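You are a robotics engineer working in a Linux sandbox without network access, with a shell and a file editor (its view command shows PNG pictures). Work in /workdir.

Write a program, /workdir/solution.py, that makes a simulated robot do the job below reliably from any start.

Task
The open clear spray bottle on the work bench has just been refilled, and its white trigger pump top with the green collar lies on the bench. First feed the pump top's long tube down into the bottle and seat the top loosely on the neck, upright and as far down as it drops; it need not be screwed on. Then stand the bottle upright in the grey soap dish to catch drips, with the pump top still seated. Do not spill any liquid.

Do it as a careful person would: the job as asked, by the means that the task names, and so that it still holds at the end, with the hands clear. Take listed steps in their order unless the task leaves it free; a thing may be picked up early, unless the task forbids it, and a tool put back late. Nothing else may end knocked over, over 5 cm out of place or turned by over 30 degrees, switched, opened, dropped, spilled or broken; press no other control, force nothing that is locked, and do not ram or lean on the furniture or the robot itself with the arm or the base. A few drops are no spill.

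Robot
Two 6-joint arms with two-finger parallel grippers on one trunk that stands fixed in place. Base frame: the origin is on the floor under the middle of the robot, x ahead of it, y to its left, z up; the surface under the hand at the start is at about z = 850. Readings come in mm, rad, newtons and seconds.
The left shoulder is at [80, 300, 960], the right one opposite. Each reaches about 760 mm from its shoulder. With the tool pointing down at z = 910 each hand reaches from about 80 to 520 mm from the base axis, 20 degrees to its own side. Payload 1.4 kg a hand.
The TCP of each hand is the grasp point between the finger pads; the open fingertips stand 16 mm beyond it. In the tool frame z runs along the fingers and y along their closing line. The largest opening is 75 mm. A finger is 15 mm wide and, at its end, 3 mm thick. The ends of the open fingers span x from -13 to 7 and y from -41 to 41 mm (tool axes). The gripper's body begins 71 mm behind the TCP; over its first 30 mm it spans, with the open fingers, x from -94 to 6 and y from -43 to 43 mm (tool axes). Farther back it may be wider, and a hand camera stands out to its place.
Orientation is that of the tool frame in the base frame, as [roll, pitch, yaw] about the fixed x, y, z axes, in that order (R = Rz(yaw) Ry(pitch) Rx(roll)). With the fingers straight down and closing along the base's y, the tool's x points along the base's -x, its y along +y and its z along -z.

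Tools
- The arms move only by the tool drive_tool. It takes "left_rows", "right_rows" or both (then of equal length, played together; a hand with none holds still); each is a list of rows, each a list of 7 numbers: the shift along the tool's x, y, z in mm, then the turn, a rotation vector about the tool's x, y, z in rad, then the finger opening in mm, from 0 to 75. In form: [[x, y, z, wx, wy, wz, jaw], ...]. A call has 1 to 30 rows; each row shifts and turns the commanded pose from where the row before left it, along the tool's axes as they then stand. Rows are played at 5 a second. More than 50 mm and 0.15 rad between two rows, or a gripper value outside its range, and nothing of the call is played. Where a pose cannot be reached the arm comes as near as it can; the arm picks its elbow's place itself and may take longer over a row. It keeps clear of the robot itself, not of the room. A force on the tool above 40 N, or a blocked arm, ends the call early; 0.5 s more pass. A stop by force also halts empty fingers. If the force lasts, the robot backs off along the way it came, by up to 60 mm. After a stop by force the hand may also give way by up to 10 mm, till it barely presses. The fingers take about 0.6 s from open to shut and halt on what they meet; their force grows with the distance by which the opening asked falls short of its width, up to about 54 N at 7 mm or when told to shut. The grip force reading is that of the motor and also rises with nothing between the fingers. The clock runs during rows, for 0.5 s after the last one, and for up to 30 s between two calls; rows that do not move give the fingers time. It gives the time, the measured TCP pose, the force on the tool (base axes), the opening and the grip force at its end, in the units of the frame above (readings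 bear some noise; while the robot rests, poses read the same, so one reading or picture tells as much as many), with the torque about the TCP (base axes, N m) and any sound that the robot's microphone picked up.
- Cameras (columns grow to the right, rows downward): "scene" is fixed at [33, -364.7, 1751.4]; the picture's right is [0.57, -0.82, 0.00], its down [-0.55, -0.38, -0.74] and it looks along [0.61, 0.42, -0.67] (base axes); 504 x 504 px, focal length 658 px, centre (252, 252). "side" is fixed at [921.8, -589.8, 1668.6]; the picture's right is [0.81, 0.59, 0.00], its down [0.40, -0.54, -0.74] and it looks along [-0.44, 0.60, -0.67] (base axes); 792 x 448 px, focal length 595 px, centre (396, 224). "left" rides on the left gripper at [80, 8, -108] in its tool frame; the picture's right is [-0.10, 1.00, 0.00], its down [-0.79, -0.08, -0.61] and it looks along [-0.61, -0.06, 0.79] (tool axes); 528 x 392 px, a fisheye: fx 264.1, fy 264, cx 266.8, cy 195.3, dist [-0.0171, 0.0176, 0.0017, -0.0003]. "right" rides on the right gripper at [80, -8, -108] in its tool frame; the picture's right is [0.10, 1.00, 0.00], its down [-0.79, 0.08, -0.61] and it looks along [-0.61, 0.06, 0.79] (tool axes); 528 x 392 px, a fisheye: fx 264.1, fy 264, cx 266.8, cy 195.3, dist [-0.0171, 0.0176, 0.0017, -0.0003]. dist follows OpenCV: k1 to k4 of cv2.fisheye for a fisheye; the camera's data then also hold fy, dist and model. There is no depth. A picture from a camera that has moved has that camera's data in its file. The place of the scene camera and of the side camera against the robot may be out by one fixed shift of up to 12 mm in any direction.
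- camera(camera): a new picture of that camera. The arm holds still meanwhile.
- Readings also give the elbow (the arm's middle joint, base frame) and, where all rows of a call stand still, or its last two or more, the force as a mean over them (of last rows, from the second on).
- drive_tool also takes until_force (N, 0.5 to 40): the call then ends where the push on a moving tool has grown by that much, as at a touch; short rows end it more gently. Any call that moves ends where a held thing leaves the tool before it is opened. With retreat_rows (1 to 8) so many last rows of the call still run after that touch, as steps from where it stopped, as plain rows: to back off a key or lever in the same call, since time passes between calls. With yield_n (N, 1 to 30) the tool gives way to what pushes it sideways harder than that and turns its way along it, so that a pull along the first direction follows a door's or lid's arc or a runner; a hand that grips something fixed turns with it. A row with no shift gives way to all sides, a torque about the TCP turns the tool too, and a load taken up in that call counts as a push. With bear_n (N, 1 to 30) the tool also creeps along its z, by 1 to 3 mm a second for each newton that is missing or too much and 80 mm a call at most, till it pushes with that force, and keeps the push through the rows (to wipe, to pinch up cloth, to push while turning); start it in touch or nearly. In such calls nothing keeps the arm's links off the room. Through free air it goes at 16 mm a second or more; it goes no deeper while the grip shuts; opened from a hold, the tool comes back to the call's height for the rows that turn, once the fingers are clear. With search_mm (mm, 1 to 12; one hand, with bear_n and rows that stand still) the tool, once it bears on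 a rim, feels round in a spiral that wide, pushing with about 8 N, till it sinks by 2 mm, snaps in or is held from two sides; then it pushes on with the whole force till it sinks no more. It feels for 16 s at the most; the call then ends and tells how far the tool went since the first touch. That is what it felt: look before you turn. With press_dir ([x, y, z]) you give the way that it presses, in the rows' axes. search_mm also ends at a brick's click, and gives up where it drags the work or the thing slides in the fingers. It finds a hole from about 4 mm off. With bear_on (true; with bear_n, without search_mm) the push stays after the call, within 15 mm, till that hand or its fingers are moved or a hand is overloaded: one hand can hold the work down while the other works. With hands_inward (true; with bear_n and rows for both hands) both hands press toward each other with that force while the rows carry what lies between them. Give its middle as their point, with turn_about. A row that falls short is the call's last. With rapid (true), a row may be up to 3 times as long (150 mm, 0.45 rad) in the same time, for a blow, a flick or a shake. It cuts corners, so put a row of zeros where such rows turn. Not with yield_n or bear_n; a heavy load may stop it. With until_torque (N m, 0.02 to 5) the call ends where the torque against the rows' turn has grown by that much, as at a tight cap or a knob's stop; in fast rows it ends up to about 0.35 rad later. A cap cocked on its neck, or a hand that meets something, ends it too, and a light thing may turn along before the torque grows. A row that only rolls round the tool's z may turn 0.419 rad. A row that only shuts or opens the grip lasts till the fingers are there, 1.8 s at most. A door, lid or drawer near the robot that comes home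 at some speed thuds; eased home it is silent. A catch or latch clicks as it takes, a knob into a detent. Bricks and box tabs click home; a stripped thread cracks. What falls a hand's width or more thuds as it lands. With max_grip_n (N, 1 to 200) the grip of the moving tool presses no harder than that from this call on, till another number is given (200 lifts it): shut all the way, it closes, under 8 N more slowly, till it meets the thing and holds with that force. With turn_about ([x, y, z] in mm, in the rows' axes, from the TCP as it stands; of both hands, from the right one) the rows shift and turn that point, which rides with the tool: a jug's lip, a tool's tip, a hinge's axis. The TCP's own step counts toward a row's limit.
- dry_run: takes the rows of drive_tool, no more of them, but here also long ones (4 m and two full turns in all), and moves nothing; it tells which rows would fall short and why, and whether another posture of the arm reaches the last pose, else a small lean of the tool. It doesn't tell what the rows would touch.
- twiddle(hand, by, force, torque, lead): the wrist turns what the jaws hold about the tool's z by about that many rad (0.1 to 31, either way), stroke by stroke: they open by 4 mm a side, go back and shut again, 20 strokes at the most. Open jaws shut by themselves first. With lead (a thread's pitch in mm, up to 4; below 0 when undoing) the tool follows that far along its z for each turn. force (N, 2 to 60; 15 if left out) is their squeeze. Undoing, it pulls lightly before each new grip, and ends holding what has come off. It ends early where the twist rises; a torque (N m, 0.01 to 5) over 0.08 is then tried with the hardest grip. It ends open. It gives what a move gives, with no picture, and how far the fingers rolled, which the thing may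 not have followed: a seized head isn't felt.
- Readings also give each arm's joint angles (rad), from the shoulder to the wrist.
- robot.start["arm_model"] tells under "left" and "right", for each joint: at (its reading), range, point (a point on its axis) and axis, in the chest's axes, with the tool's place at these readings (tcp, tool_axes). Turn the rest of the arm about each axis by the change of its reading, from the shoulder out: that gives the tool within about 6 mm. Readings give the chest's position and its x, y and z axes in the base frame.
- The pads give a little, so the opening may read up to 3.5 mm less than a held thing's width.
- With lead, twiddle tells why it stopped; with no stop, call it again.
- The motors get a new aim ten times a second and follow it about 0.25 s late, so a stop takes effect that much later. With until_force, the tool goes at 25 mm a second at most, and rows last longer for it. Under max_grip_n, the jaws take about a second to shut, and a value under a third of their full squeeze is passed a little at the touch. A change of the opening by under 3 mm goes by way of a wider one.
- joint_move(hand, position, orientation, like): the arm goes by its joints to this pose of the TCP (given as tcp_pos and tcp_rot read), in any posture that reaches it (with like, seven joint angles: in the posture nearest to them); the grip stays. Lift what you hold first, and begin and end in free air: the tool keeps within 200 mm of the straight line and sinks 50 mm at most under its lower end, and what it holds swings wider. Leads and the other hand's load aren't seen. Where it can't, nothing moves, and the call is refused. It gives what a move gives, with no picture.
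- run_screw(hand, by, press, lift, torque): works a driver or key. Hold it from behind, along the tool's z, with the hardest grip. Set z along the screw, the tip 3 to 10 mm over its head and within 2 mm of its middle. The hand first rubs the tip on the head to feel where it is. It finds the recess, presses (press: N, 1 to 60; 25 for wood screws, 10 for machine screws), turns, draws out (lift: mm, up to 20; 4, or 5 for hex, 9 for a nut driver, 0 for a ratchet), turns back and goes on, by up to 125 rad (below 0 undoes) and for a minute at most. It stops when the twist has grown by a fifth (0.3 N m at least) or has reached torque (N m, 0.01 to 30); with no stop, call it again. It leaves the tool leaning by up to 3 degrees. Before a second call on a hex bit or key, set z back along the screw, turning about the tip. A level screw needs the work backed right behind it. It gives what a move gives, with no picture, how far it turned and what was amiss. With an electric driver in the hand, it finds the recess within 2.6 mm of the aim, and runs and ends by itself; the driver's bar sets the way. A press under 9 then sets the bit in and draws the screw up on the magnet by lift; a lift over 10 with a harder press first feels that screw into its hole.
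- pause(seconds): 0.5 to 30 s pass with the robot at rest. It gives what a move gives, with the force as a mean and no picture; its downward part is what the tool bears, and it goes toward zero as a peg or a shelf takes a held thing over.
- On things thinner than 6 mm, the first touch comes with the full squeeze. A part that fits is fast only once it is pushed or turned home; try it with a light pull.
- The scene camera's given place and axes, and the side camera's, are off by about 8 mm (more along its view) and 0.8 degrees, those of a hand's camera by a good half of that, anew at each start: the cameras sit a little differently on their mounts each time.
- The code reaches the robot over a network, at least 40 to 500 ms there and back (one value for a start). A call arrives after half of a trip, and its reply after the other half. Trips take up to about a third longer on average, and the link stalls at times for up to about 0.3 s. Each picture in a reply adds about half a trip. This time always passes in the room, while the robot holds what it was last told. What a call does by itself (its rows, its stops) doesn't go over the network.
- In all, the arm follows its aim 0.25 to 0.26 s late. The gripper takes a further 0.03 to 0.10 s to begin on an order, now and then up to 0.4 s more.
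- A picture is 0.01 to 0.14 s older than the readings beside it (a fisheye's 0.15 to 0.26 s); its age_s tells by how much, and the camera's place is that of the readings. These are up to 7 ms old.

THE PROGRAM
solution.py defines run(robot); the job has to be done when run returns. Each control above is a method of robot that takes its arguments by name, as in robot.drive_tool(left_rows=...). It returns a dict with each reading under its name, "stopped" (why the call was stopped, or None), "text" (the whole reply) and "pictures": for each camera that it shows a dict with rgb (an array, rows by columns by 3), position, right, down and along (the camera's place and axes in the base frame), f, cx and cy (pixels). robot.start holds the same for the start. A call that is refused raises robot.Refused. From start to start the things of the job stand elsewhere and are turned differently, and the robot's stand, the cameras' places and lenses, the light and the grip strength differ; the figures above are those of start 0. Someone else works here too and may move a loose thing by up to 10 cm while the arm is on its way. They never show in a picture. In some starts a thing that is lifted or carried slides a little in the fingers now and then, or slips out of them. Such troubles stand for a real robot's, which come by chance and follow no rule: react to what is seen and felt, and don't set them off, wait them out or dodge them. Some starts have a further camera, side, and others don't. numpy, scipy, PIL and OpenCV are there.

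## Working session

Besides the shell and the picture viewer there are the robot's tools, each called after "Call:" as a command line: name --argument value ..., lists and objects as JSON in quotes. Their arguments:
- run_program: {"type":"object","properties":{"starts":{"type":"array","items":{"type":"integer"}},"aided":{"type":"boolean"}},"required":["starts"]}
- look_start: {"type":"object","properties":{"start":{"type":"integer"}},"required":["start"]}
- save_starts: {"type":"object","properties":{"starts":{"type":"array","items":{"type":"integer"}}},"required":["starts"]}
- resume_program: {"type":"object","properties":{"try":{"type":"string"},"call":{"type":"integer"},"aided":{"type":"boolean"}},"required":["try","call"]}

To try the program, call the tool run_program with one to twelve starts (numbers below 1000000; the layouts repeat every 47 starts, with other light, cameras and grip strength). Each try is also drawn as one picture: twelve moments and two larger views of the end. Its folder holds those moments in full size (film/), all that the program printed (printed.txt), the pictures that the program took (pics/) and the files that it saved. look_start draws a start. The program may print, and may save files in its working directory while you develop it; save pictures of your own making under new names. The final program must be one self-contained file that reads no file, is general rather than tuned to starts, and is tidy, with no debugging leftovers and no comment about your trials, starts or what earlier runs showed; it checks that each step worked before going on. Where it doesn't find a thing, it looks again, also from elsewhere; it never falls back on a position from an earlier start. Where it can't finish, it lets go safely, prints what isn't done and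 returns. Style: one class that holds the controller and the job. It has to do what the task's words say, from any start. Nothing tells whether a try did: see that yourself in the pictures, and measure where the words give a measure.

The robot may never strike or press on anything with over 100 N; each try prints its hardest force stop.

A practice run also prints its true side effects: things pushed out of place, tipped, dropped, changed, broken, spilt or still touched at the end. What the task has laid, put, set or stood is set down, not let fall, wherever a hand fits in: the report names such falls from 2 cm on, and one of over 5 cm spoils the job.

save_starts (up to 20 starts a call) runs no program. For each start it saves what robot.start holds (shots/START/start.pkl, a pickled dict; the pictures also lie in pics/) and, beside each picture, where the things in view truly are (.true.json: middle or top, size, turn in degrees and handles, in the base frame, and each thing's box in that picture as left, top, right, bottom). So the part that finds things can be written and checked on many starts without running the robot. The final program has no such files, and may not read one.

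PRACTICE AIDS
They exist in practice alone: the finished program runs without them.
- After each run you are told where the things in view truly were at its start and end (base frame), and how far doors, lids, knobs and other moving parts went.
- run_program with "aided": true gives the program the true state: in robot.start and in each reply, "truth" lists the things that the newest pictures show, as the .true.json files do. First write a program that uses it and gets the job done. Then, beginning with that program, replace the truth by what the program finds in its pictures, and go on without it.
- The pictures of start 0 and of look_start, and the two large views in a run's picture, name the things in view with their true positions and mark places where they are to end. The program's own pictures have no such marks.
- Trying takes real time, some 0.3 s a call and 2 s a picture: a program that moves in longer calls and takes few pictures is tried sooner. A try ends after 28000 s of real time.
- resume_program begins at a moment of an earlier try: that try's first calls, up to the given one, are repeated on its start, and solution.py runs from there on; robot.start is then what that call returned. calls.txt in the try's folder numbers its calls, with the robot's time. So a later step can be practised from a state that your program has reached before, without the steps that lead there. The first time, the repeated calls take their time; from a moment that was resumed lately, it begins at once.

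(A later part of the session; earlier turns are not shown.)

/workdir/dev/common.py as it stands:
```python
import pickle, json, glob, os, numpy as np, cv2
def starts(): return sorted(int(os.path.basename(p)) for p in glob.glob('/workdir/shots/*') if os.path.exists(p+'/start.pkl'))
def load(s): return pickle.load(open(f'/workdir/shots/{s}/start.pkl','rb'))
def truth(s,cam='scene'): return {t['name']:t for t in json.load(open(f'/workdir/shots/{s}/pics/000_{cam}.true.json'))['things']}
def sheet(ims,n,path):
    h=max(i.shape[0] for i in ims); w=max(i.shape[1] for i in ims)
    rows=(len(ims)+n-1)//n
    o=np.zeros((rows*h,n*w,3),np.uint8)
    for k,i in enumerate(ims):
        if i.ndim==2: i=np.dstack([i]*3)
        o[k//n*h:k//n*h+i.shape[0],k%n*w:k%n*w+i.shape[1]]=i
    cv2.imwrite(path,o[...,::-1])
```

View /workdir/dev/a.png

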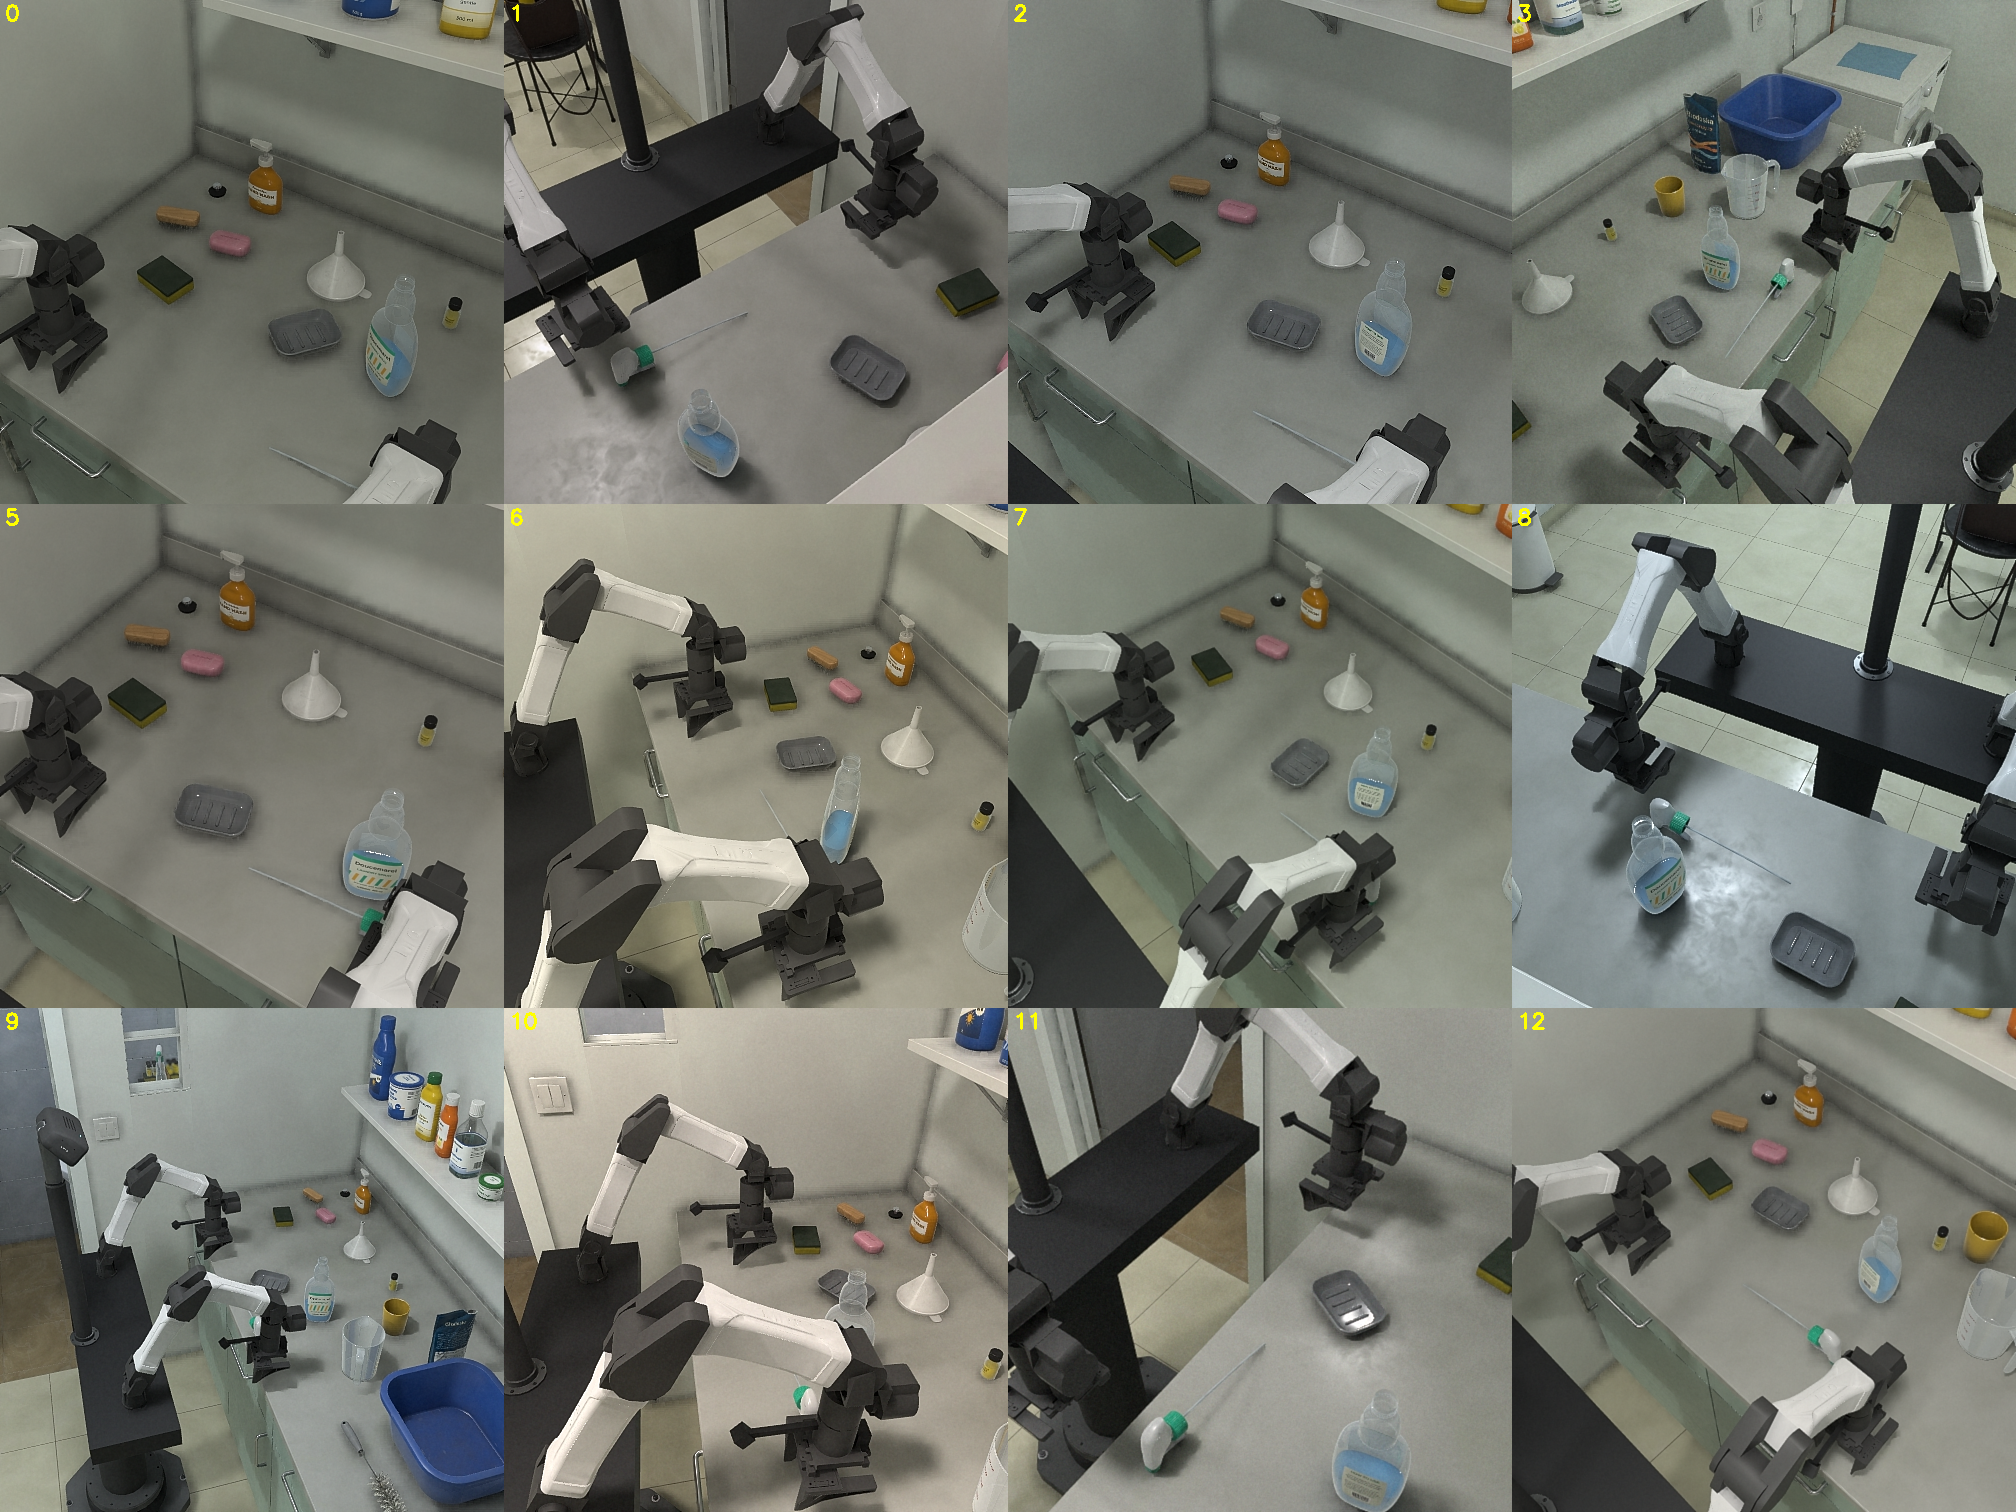

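View /workdir/dev/b.png

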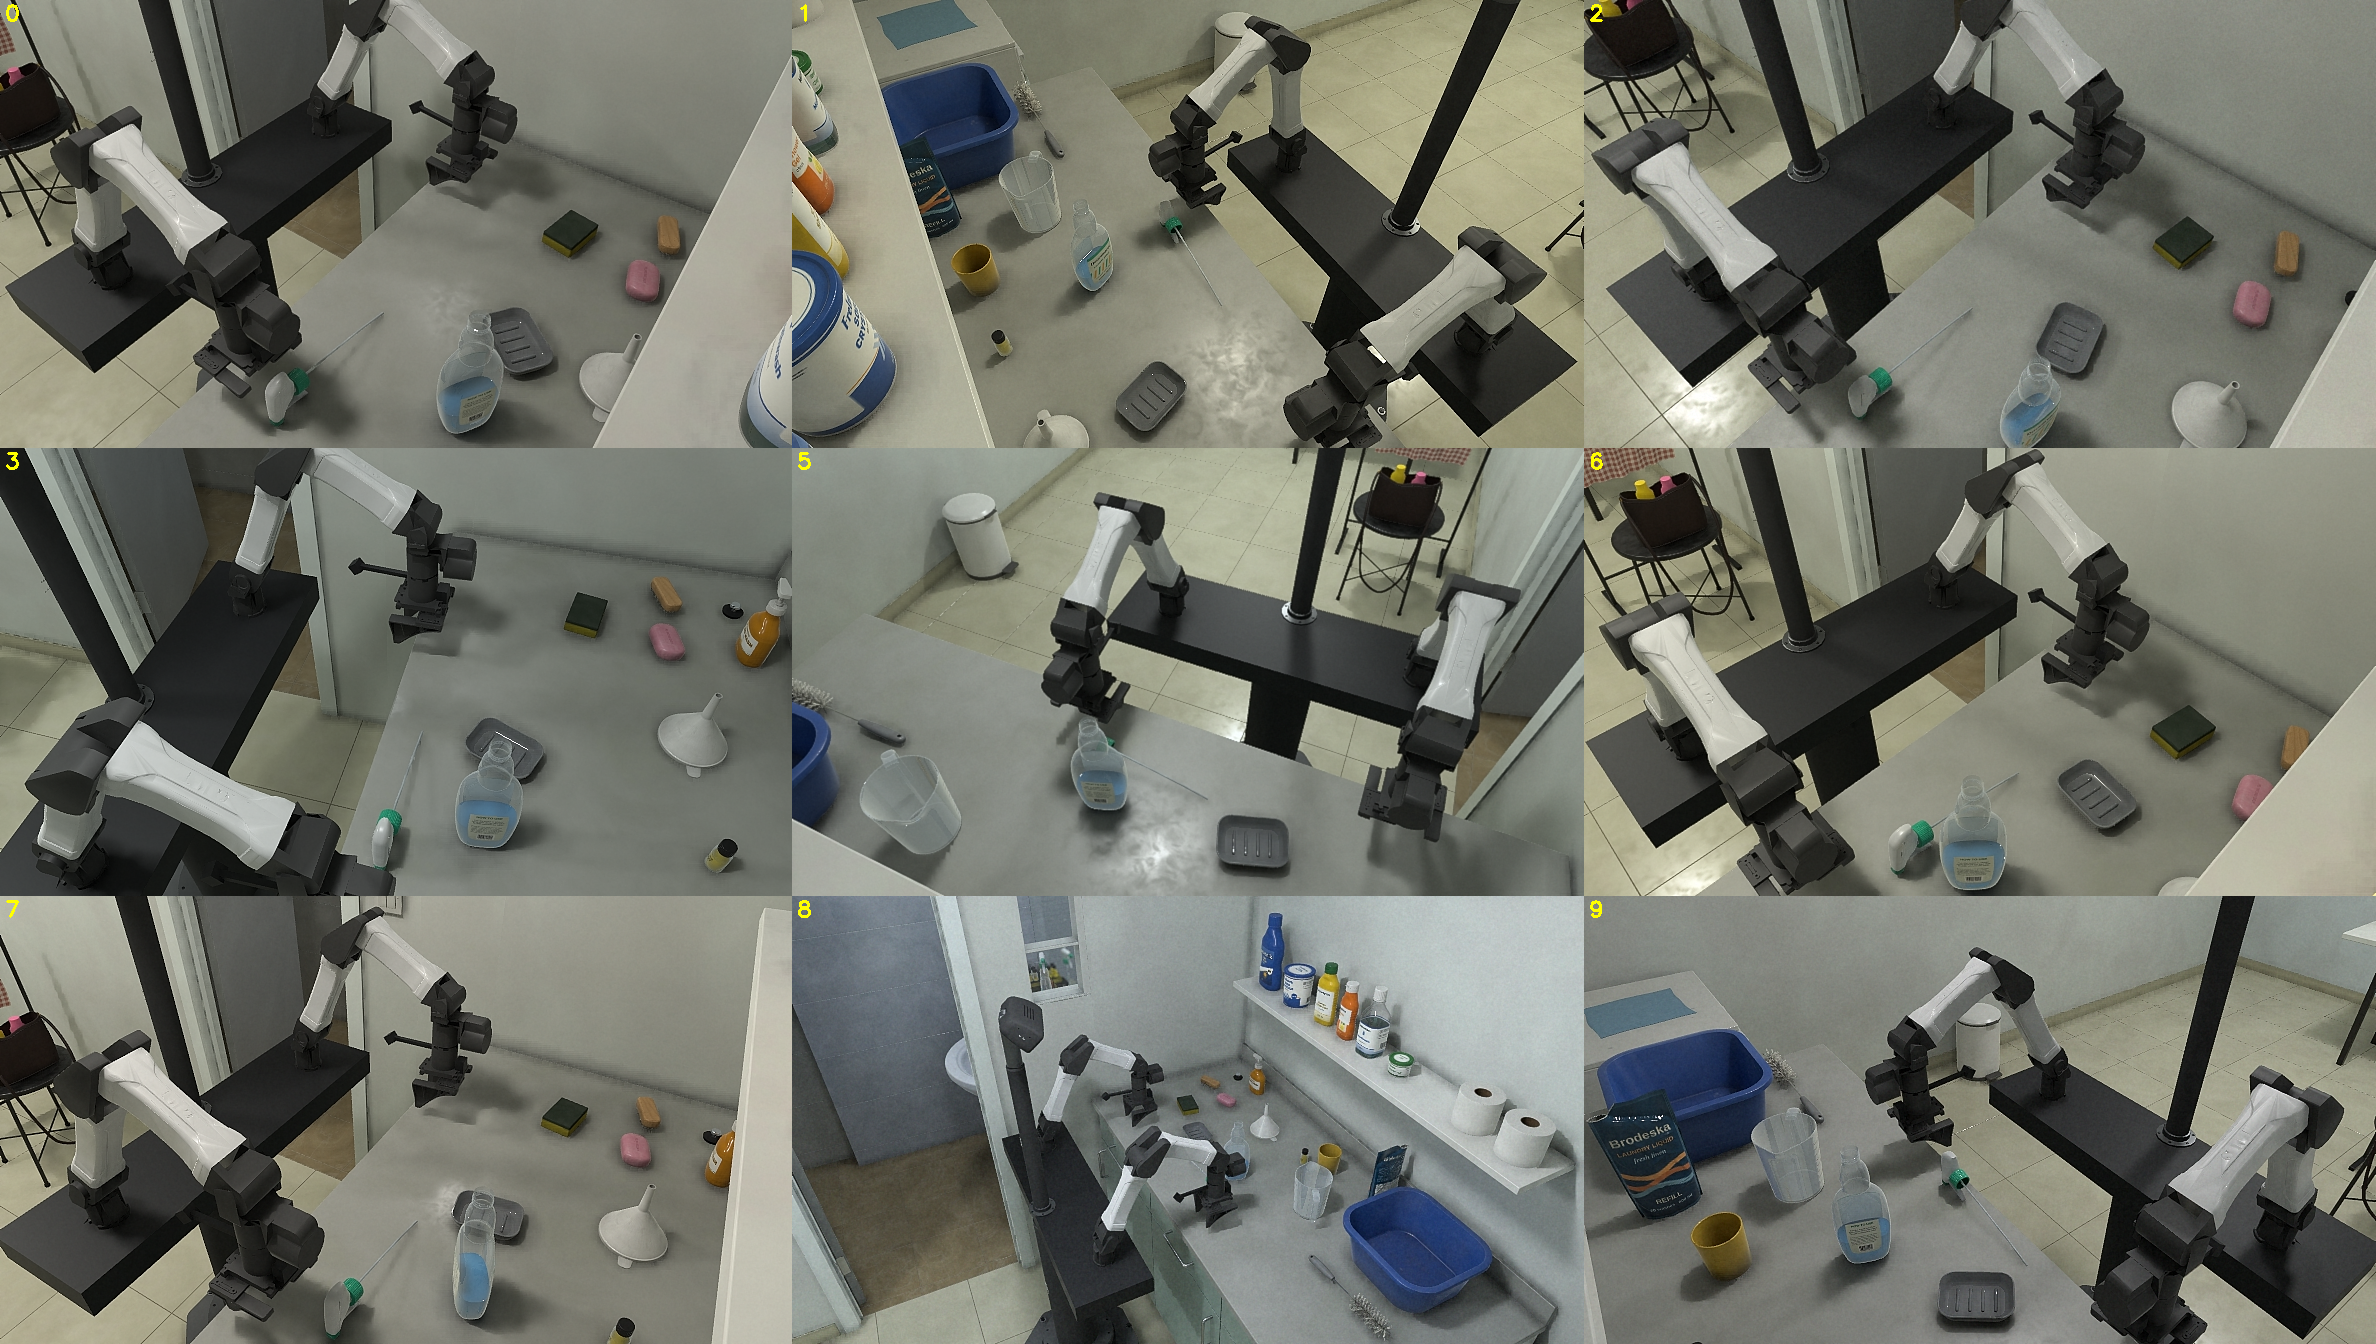

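```bash
cd /workdir/dev; python3 -c "
from common import *
for s in starts():
    d=load(s); t=truth(s)
    for c in d['pictures']: t.update(truth(s,c))
    g=lambda n:t.get(n,{'centre':[0,0,0],'yaw':0,'tilt':0,'size':0})
    h,b,di=g('spray head'),g('spray bottle'),g('soap dish')
    I=lambda v:[int(x) for x in v]
    p=d['pictures']
    print(s,'H',I(h['centre']),h['yaw'],h['tilt'],'B',I(b['centre']),b['yaw'],'D',I(di['centre'][:2]),di['yaw'],'jug',I(g('measuring jug')['centre'][:2]),'sp',I(g('scouring sponge')['centre'][:2]),'cam',I(p['scene']['position']),int(p['scene']['f']),I(p['side']['position']) if 'side' in p else None)
print(set(str(truth(s).get(n,{}).get('size')) for s in starts() for n in ['spray head','spray bottle','soap dish']))
print(set((str(load(s)['pictures']['right']['rgb'].shape),load(s)['pictures']['right']['f']) for s in starts()))
"
```

```text
0 H [512, -205, 883] -91.0 79 B [735, -159, 969] -121.0 D [735, 2] 143.0 jug [754, -520] sp [700, 300] cam [33, -364, 1751] 658 [921, -589, 1668]
1 H [442, -155, 883] -91.0 79 B [642, -220, 969] -152.0 D [664, 85] -161.0 jug [684, -470] sp [650, 350] cam [927, -323, 1781] 572 [791, 459, 1782]
2 H [437, -155, 883] -91.0 79 B [649, -130, 969] 81.0 D [606, 39] -76.0 jug [679, -470] sp [650, 350] cam [-14, -382, 1741] 635 [800, -433, 1765]
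3 H [487, -55, 883] -91.0 79 B [625, -91, 969] -170.0 D [633, 68] -22.0 jug [728, -370] sp [750, 450] cam [129, 471, 1730] 462 [608, -570, 1729]
5 H [515, -155, 883] -91.0 79 B [591, -196, 969] -71.0 D [570, 83] 108.0 jug [756, -470] sp [700, 350] cam [50, -319, 1790] 680 [983, 146, 1754]
6 H [499, -56, 883] -91.0 79 B [584, -107, 969] -132.0 D [625, 131] -9.0 jug [740, -372] sp [650, 350] cam [243, -604, 1657] 516 [909, -406, 1713]
7 H [549, -163, 883] -91.0 79 B [699, -133, 969] 120.0 D [661, 36] 8.0 jug [790, -478] sp [700, 400] cam [-2, -637, 2004] 692 [854, -631, 1597]
8 H [499, -97, 883] -91.0 79 B [610, -149, 969] 160.0 D [596, 113] -94.0 jug [740, -413] sp [650, 300] cam [925, 159, 1801] 607 [-293, -1546, 2306]
9 H [463, -55, 883] -91.0 79 B [677, -113, 969] -21.0 D [580, 87] 143.0 jug [705, -370] sp [750, 450] cam [-1, -1638, 2332] 692 [898, 532, 1616]
10 H [449, -97, 883] -91.0 79 B [549, -92, 969] -37.0 D [634, 133] 123.0 jug [690, -412] sp [600, 350] cam [266, -689, 1559] 482 [889, -755, 1932]
11 H [496, -155, 883] -91.0 79 B [749, -145, 969] -168.0 D [567, 117] 152.0 jug [0, 0] sp [750, 350] cam [871, -540, 1742] 692 [1004, 306, 1810]
12 H [549, -46, 883] -91.0 79 B [736, -121, 969] 79.0 D [747, 166] -82.0 jug [790, -362] sp [700, 350] cam [25, -529, 2084] 692 [754, -487, 1809]
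13 H [482, -155, 883] -91.0 79 B [613, -195, 969] 153.0 D [582, 97] 173.0 jug [0, 0] sp [700, 350] cam [164, -633, 2115] 692 [788, -360, 1830]
14 H [460, -105, 883] -91.0 79 B [704, -111, 969] -80.0 D [547, 207] 71.0 jug [702, -420] sp [700, 400] cam [187, -502, 1735] 513 [155, 411, 1785]
16 H [499, -237, 883] -91.0 79 B [593, -274, 969] 61.0 D [551, 1] -61.0 jug [0, 0] sp [650, 350] cam [665, -750, 1564] 576 [894, 322, 1774]
17 H [510, -155, 883] -91.0 79 B [723, -72, 969] 42.0 D [713, 130] 155.0 jug [751, -470] sp [700, 350] cam [552, -736, 2076] 692 [-40, -607, 1995]
18 H [449, -50, 883] -91.0 79 B [636, -122, 969] 17.0 D [508, 174] 50.0 jug [690, -365] sp [600, 350] cam [103, -359, 1798] 616 [806, -340, 1798]
19 H [549, -103, 883] -91.0 79 B [716, -68, 969] -57.0 D [691, 99] -98.0 jug [790, -418] sp [700, 300] cam [436, -891, 1930] 692 [968, -539, 1623]
20 H [499, -112, 883] -91.0 79 B [592, -38, 969] 161.0 D [595, 123] -35.0 jug [740, -427] sp [650, 300] cam [525, -1032, 1692] 692 [575, -1825, 2116]
21 H [427, -155, 883] -91.0 79 B [671, -75, 969] -174.0 D [567, 103] 146.0 jug [669, -470] sp [650, 350] cam [47, -613, 2088] 692 [735, 433, 1811]
22 H [551, -155, 883] -91.0 79 B [630, -109, 969] -64.0 D [694, 128] 106.0 jug [793, -470] sp [0, 0] cam [1013, 455, 1657] 552 [984, -484, 1657]
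23 H [495, -55, 883] -91.0 79 B [579, 67, 969] 73.0 D [732, 14] -27.0 jug [736, -370] sp [750, 450] cam [273, 460, 1801] 573 [583, -519, 1802]
24 H [549, -148, 883] -91.0 79 B [642, -28, 969] 65.0 D [642, 159] -49.0 jug [790, -463] sp [700, 400] cam [393, -713, 1559] 528 [152, 493, 1716]
25 H [549, -205, 883] -91.0 79 B [667, -117, 969] 93.0 D [682, 119] 155.0 jug [0, 0] sp [700, 350] cam [673, -830, 2030] 692 [214, 468, 1773]
26 H [478, -155, 883] -91.0 79 B [597, -120, 969] 156.0 D [607, 95] -76.0 jug [719, -470] sp [700, 350] cam [253, -1026, 1726] 692 [107, -1796, 2168]
27 H [511, -15, 877] -26.0 96 B [532, -254, 969] 29.0 D [595, 87] 103.0 jug [0, 0] sp [700, 300] cam [183, -434, 1818] 598 [967, -97, 1820]
28 H [471, -55, 883] -91.0 79 B [694, 3, 969] 140.0 D [574, 189] 55.0 jug [713, -370] sp [750, 450] cam [-7, -582, 2045] 692 [832, 409, 1777]
29 H [482, -105, 883] -91.0 79 B [659, -97, 969] -129.0 D [768, 160] 42.0 jug [723, -420] sp [800, 400] cam [1083, 213, 1751] 493 [333, 514, 1779]
31 H [499, -115, 883] -91.0 79 B [746, -58, 969] 168.0 D [643, 204] -4.0 jug [0, 0] sp [650, 350] cam [757, -1054, 1724] 692 [274, -1409, 1914]
32 H [462, -55, 883] -91.0 79 B [701, -36, 969] 11.0 D [723, 104] 50.0 jug [703, -370] sp [750, 450] cam [865, -980, 1708] 692 [53, 488, 1648]
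33 H [499, -124, 883] -91.0 79 B [703, -180, 969] -14.0 D [642, 192] -9.0 jug [0, 0] sp [650, 300] cam [209, -1024, 1730] 692 [14, -1700, 2305]
34 H [458, -55, 883] -91.0 79 B [546, -99, 969] -47.0 D [713, 55] 112.0 jug [699, -370] sp [650, 450] cam [301, -491, 1789] 645 [279, 482, 1788]
35 H [449, -57, 883] -91.0 79 B [679, -86, 969] -13.0 D [648, 169] -1.0 jug [690, -373] sp [600, 350] cam [248, -1352, 1917] 692 [790, -446, 1754]
36 H [499, -103, 883] -91.0 79 B [572, -137, 969] 64.0 D [700, 113] 85.0 jug [740, -419] sp [650, 300] cam [220, -581, 1671] 535 [135, 405, 1770]
37 H [499, -114, 883] -91.0 79 B [718, -122, 969] -165.0 D [686, 74] 147.0 jug [0, 0] sp [650, 350] cam [78, -561, 1650] 461 [828, -550, 1739]
38 H [424, -205, 883] -91.0 79 B [674, -128, 969] -50.0 D [502, 97] 131.0 jug [665, -520] sp [650, 300] cam [625, -673, 1649] 568 [-552, -797, 2105]
39 H [455, -105, 883] -91.0 79 B [625, -88, 969] 80.0 D [646, 120] -34.0 jug [696, -420] sp [650, 400] cam [136, -476, 1733] 522 [-160, -905, 2271]
40 H [549, -100, 883] -91.0 79 B [690, -29, 969] 158.0 D [625, 111] -76.0 jug [790, -415] sp [700, 350] cam [267, -1302, 2015] 692 [813, 439, 1795]
41 H [449, -194, 883] -91.0 79 B [531, -138, 969] -69.0 D [587, 108] -78.0 jug [690, -510] sp [600, 350] cam [69, -464, 1751] 555 [867, -373, 1751]
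42 H [499, -131, 883] -91.0 79 B [589, -29, 969] -131.0 D [630, 128] 51.0 jug [0, 0] sp [650, 300] cam [792, -444, 1801] 656 [186, -461, 1801]
43 H [491, -105, 883] -91.0 79 B [621, -15, 969] -165.0 D [691, 114] -160.0 jug [733, -420] sp [800, 400] cam [793, -459, 1775] 677 [212, 461, 1775]
45 H [499, -247, 883] -91.0 79 B [583, -66, 969] -143.0 D [750, -160] -50.0 jug [0, 0] sp [650, 350] cam [737, -600, 1794] 551 [-356, -854, 2234]
46 H [449, -110, 883] -91.0 79 B [633, -156, 969] 55.0 D [640, 79] -155.0 jug [690, -426] sp [600, 300] cam [226, -459, 1817] 563 [126, 384, 1820]
47 H [512, -205, 883] -91.0 79 B [735, -159, 969] -121.0 D [735, 2] 143.0 jug [754, -520] sp [700, 300] cam [217, 409, 1816] 432 [-68, -472, 2090]
48 H [442, -155, 883] -91.0 79 B [642, -220, 969] -152.0 D [664, 85] -161.0 jug [684, -470] sp [650, 350] cam [896, 268, 1828] 582 [850, -605, 1606]
49 H [437, -155, 883] -91.0 79 B [649, -130, 969] 81.0 D [606, 39] -76.0 jug [679, -470] sp [650, 350] cam [161, -440, 1804] 535 [712, 434, 1805]
50 H [487, -55, 883] -91.0 79 B [625, -91, 969] -170.0 D [633, 68] -22.0 jug [728, -370] sp [750, 450] cam [423, -635, 1665] 692 [1017, -1665, 2254]
52 H [515, -155, 883] -91.0 79 B [591, -196, 969] -71.0 D [570, 83] 108.0 jug [756, -470] sp [700, 350] cam [604, -1378, 1887] 692 [518, -614, 1687]
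53 H [499, -56, 883] -91.0 79 B [584, -107, 969] -132.0 D [625, 131] -9.0 jug [740, -372] sp [650, 350] cam [218, -532, 1726] 547 [908, 393, 1727]
54 H [549, -163, 883] -91.0 79 B [699, -133, 969] 120.0 D [661, 36] 8.0 jug [790, -478] sp [700, 400] cam [889, -518, 1699] 653 [157, 512, 1700]
55 H [499, -97, 883] -91.0 79 B [610, -149, 969] 160.0 D [596, 113] -94.0 jug [740, -413] sp [650, 300] cam [854, -317, 1794] 647 [772, 393, 1794]
56 H [463, -55, 883] -91.0 79 B [677, -113, 969] -21.0 D [580, 87] 143.0 jug [705, -370] sp [750, 450] cam [1021, 451, 1571] 611 [0, -892, 1751]
57 H [449, -97, 883] -91.0 79 B [549, -92, 969] -37.0 D [634, 133] 123.0 jug [690, -412] sp [600, 350] cam [834, -541, 1636] 692 [230, -1271, 2046]
58 H [496, -155, 883] -91.0 79 B [749, -145, 969] -168.0 D [567, 117] 152.0 jug [0, 0] sp [750, 350] cam [129, -443, 1791] 483 [1029, -456, 1700]
{'[125.0, 90.0, 24.0]', '[81.0, 34.0, 275.0]', '[95.0, 53.0, 238.0]'}
{('(392, 528, 3)', 264.1)}
```

```bash
cd /workdir/dev; python3 -c "
from common import *
S=starts()
ims=[]
for s in S:
  for c in ['scene','side']:
    if c not in load(s)['pictures']: continue
    t=truth(s,c)
    if 'trigger' in t and 'box' in t['trigger']:
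        b=t['trigger']['box']; x=(b[0]+b[2])//2;y=(b[1]+b[3])//2
        i=load(s)['pictures'][c]['rgb']
        i=np.pad(i,((60,60),(60,60),(0,0)))[y+10:y+90,x+20:x+100]
        i=cv2.resize(i,None,fx=4,fy=4,interpolation=cv2.INTER_CUBIC); cv2.putText(i,str(s)+c,(5,20),0,0.7,(255,255,0),2)
        ims.append(i)
sheet(ims[:20],5,'a.png')
"
```

```text
(no output)
```

View /workdir/dev/a.png

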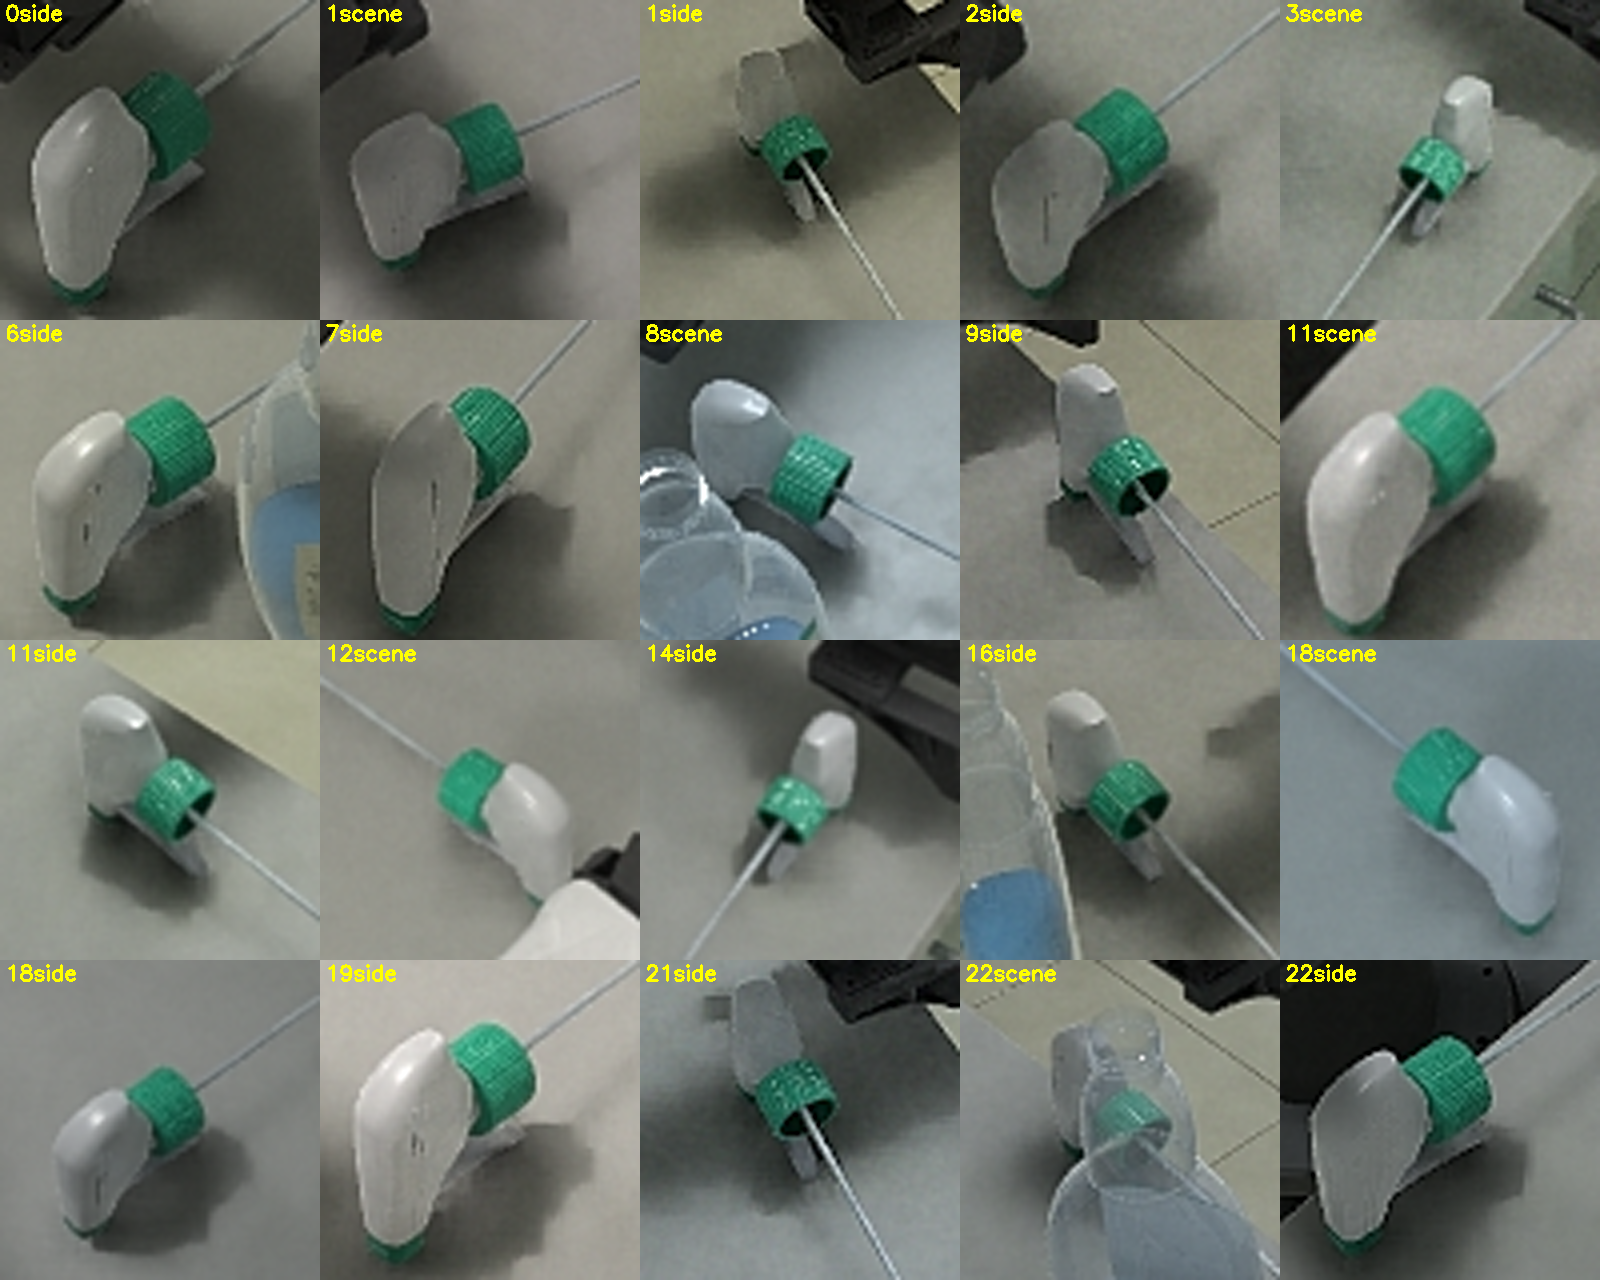

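```bash
cd /workdir/dev; python3 -c "
from common import *
d=load(27)
for n,t in truth(27).items(): print(t)
sheet([cv2.resize(d['pictures'][c]['rgb'],None,fx=1.5,fy=1.5) for c in ['scene','side']],2,'a.png')
print(load(27)['arm_model']['right'])
print(load(5)['arm_model']['right'])
"
```

```text
{'name': 'spray head', 'centre': [511.0, -15.0, 877.0], 'size': [81.0, 34.0, 275.0], 'yaw': -26.0, 'tilt': 96, 'foot_top_z': [841.0, 912.0], 'box': [234, 202, 289, 343]}
{'name': 'spray bottle', 'centre': [532.0, -254.0, 969.0], 'size': [95.0, 53.0, 238.0], 'yaw': 29.0, 'tilt': 0, 'foot_top_z': [850.0, 1088.0], 'box': [333, 293, 382, 377]}
{'name': 'soap dish', 'centre': [595.0, 87.0, 862.0], 'size': [125.0, 90.0, 24.0], 'yaw': 103.0, 'tilt': 0, 'foot_top_z': [850.0, 874.0], 'box': [214, 183, 282, 238]}
{'name': 'left bench drawer', 'centre': [571.0, 257.0, 712.0], 'handles': [[356.0, 257.0, 740.0]], 'moves': 'slides', 'axis': [-1.0, 0.0, 0.0], 'now': 0.0, 'shut_open': [0.0, 340.0], 'box': [63, 180, 202, 348]}
{'name': 'spray nozzle', 'centre': [500.0, -143.0, 859.0], 'handles': [[501.0, -143.0, 859.0]], 'moves': 'turns', 'axis': [0.89, -0.44, -0.09], 'pivot': [494.0, -140.0, 860.0], 'now': 90.0, 'shut_open': [0.0, 90.0], 'box': [287, 320, 296, 331]}
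{'name': 'trigger', 'centre': [501.0, -108.0, 864.0], 'handles': [[514.0, -97.0, 865.0]], 'moves': 'turns', 'axis': [0.03, -0.14, 0.99], 'pivot': [487.0, -128.0, 862.0], 'now': -0.0, 'shut_open': [0.0, 19.0], 'box': [275, 292, 283, 320]}
{'name': 'scouring sponge', 'centre': [700.0, 300.0, 865.0], 'corners': [[740.0, 341.0, 866.0], [677.0, 352.0, 864.0], [660.0, 259.0, 866.0], [723.0, 248.0, 864.0]], 'top_z': 880.0, 'box': [197, 99, 245, 147]}
{'name': 'middle bench drawer', 'centre': [571.0, -270.0, 712.0], 'handles': [[356.0, -270.0, 740.0]], 'moves': 'slides', 'axis': [-1.0, 0.0, 0.0], 'now': 0.0, 'shut_open': [0.0, 340.0], 'box': [201, 340, 342, 504]}
{'at': [-0.00401, 0.1391, 0.0, 2.0649, 0.9334, 1.56469, -0.00419], 'range': [[-2.58309, 3.01942], [-1.53589, 2.05949], [0.0, 0.0], [0.03491, 3.05433], [-1.53589, 1.53589], [0.03491, 3.10669], [-2.05949, 2.05949]], 'point': [[60.0, -300.0, -40.9], [80.0, -300.1, 0.0], [80.0, -300.1, 0.0], [116.6, -300.2, 261.4], [349.6, -301.1, 164.8], [389.4, -301.3, 91.0], [350.1, -300.9, 55.5]], 'axis': [[0.0, 0.0, 1.0], [0.004, 1.0, 0.0], [0.0, 0.0, 0.0], [0.004, 1.0, 0.0], [0.004, 1.0, 0.0], [-1.0, 0.004, -0.0042], [0.0042, 0.0062, -1.0]], 'slides': [False, False, False, False, False, False, False], 'tcp': [306.6, -300.1, -75.6], 'tool_axes': [[-1.0, -0.0002, -0.0042], [-0.0002, 1.0, 0.0062], [0.0042, 0.0062, -1.0]]}
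{'at': [-0.00454, 0.46757, 0.0, 1.62874, 1.04388, 1.57778, -0.00419], 'range': [[-2.58309, 3.01942], [-1.53589, 2.05949], [0.0, 0.0], [0.03491, 3.05433], [-1.53589, 1.53589], [0.03491, 3.10669], [-2.05949, 2.05949]], 'point': [[60.0, -300.0, -40.9], [80.0, -300.1, 0.0], [80.0, -300.1, 0.0], [199.0, -300.6, 235.7], [441.0, -301.7, 164.6], [480.6, -301.9, 90.7], [441.2, -302.0, 55.3]], 'axis': [[0.0, 0.0, 1.0], [0.0046, 1.0, 0.0], [0.0, 0.0, 0.0], [0.0046, 1.0, 0.0], [0.0046, 1.0, 0.0], [-1.0, 0.0046, -0.0014], [0.0013, -0.007, -1.0]], 'slides': [False, False, False, False, False, False, False], 'tcp': [397.4, -302.9, -75.7], 'tool_axes': [[-1.0, 0.0004, -0.0013], [0.0004, 1.0, -0.007], [0.0013, -0.007, -1.0]]}
```

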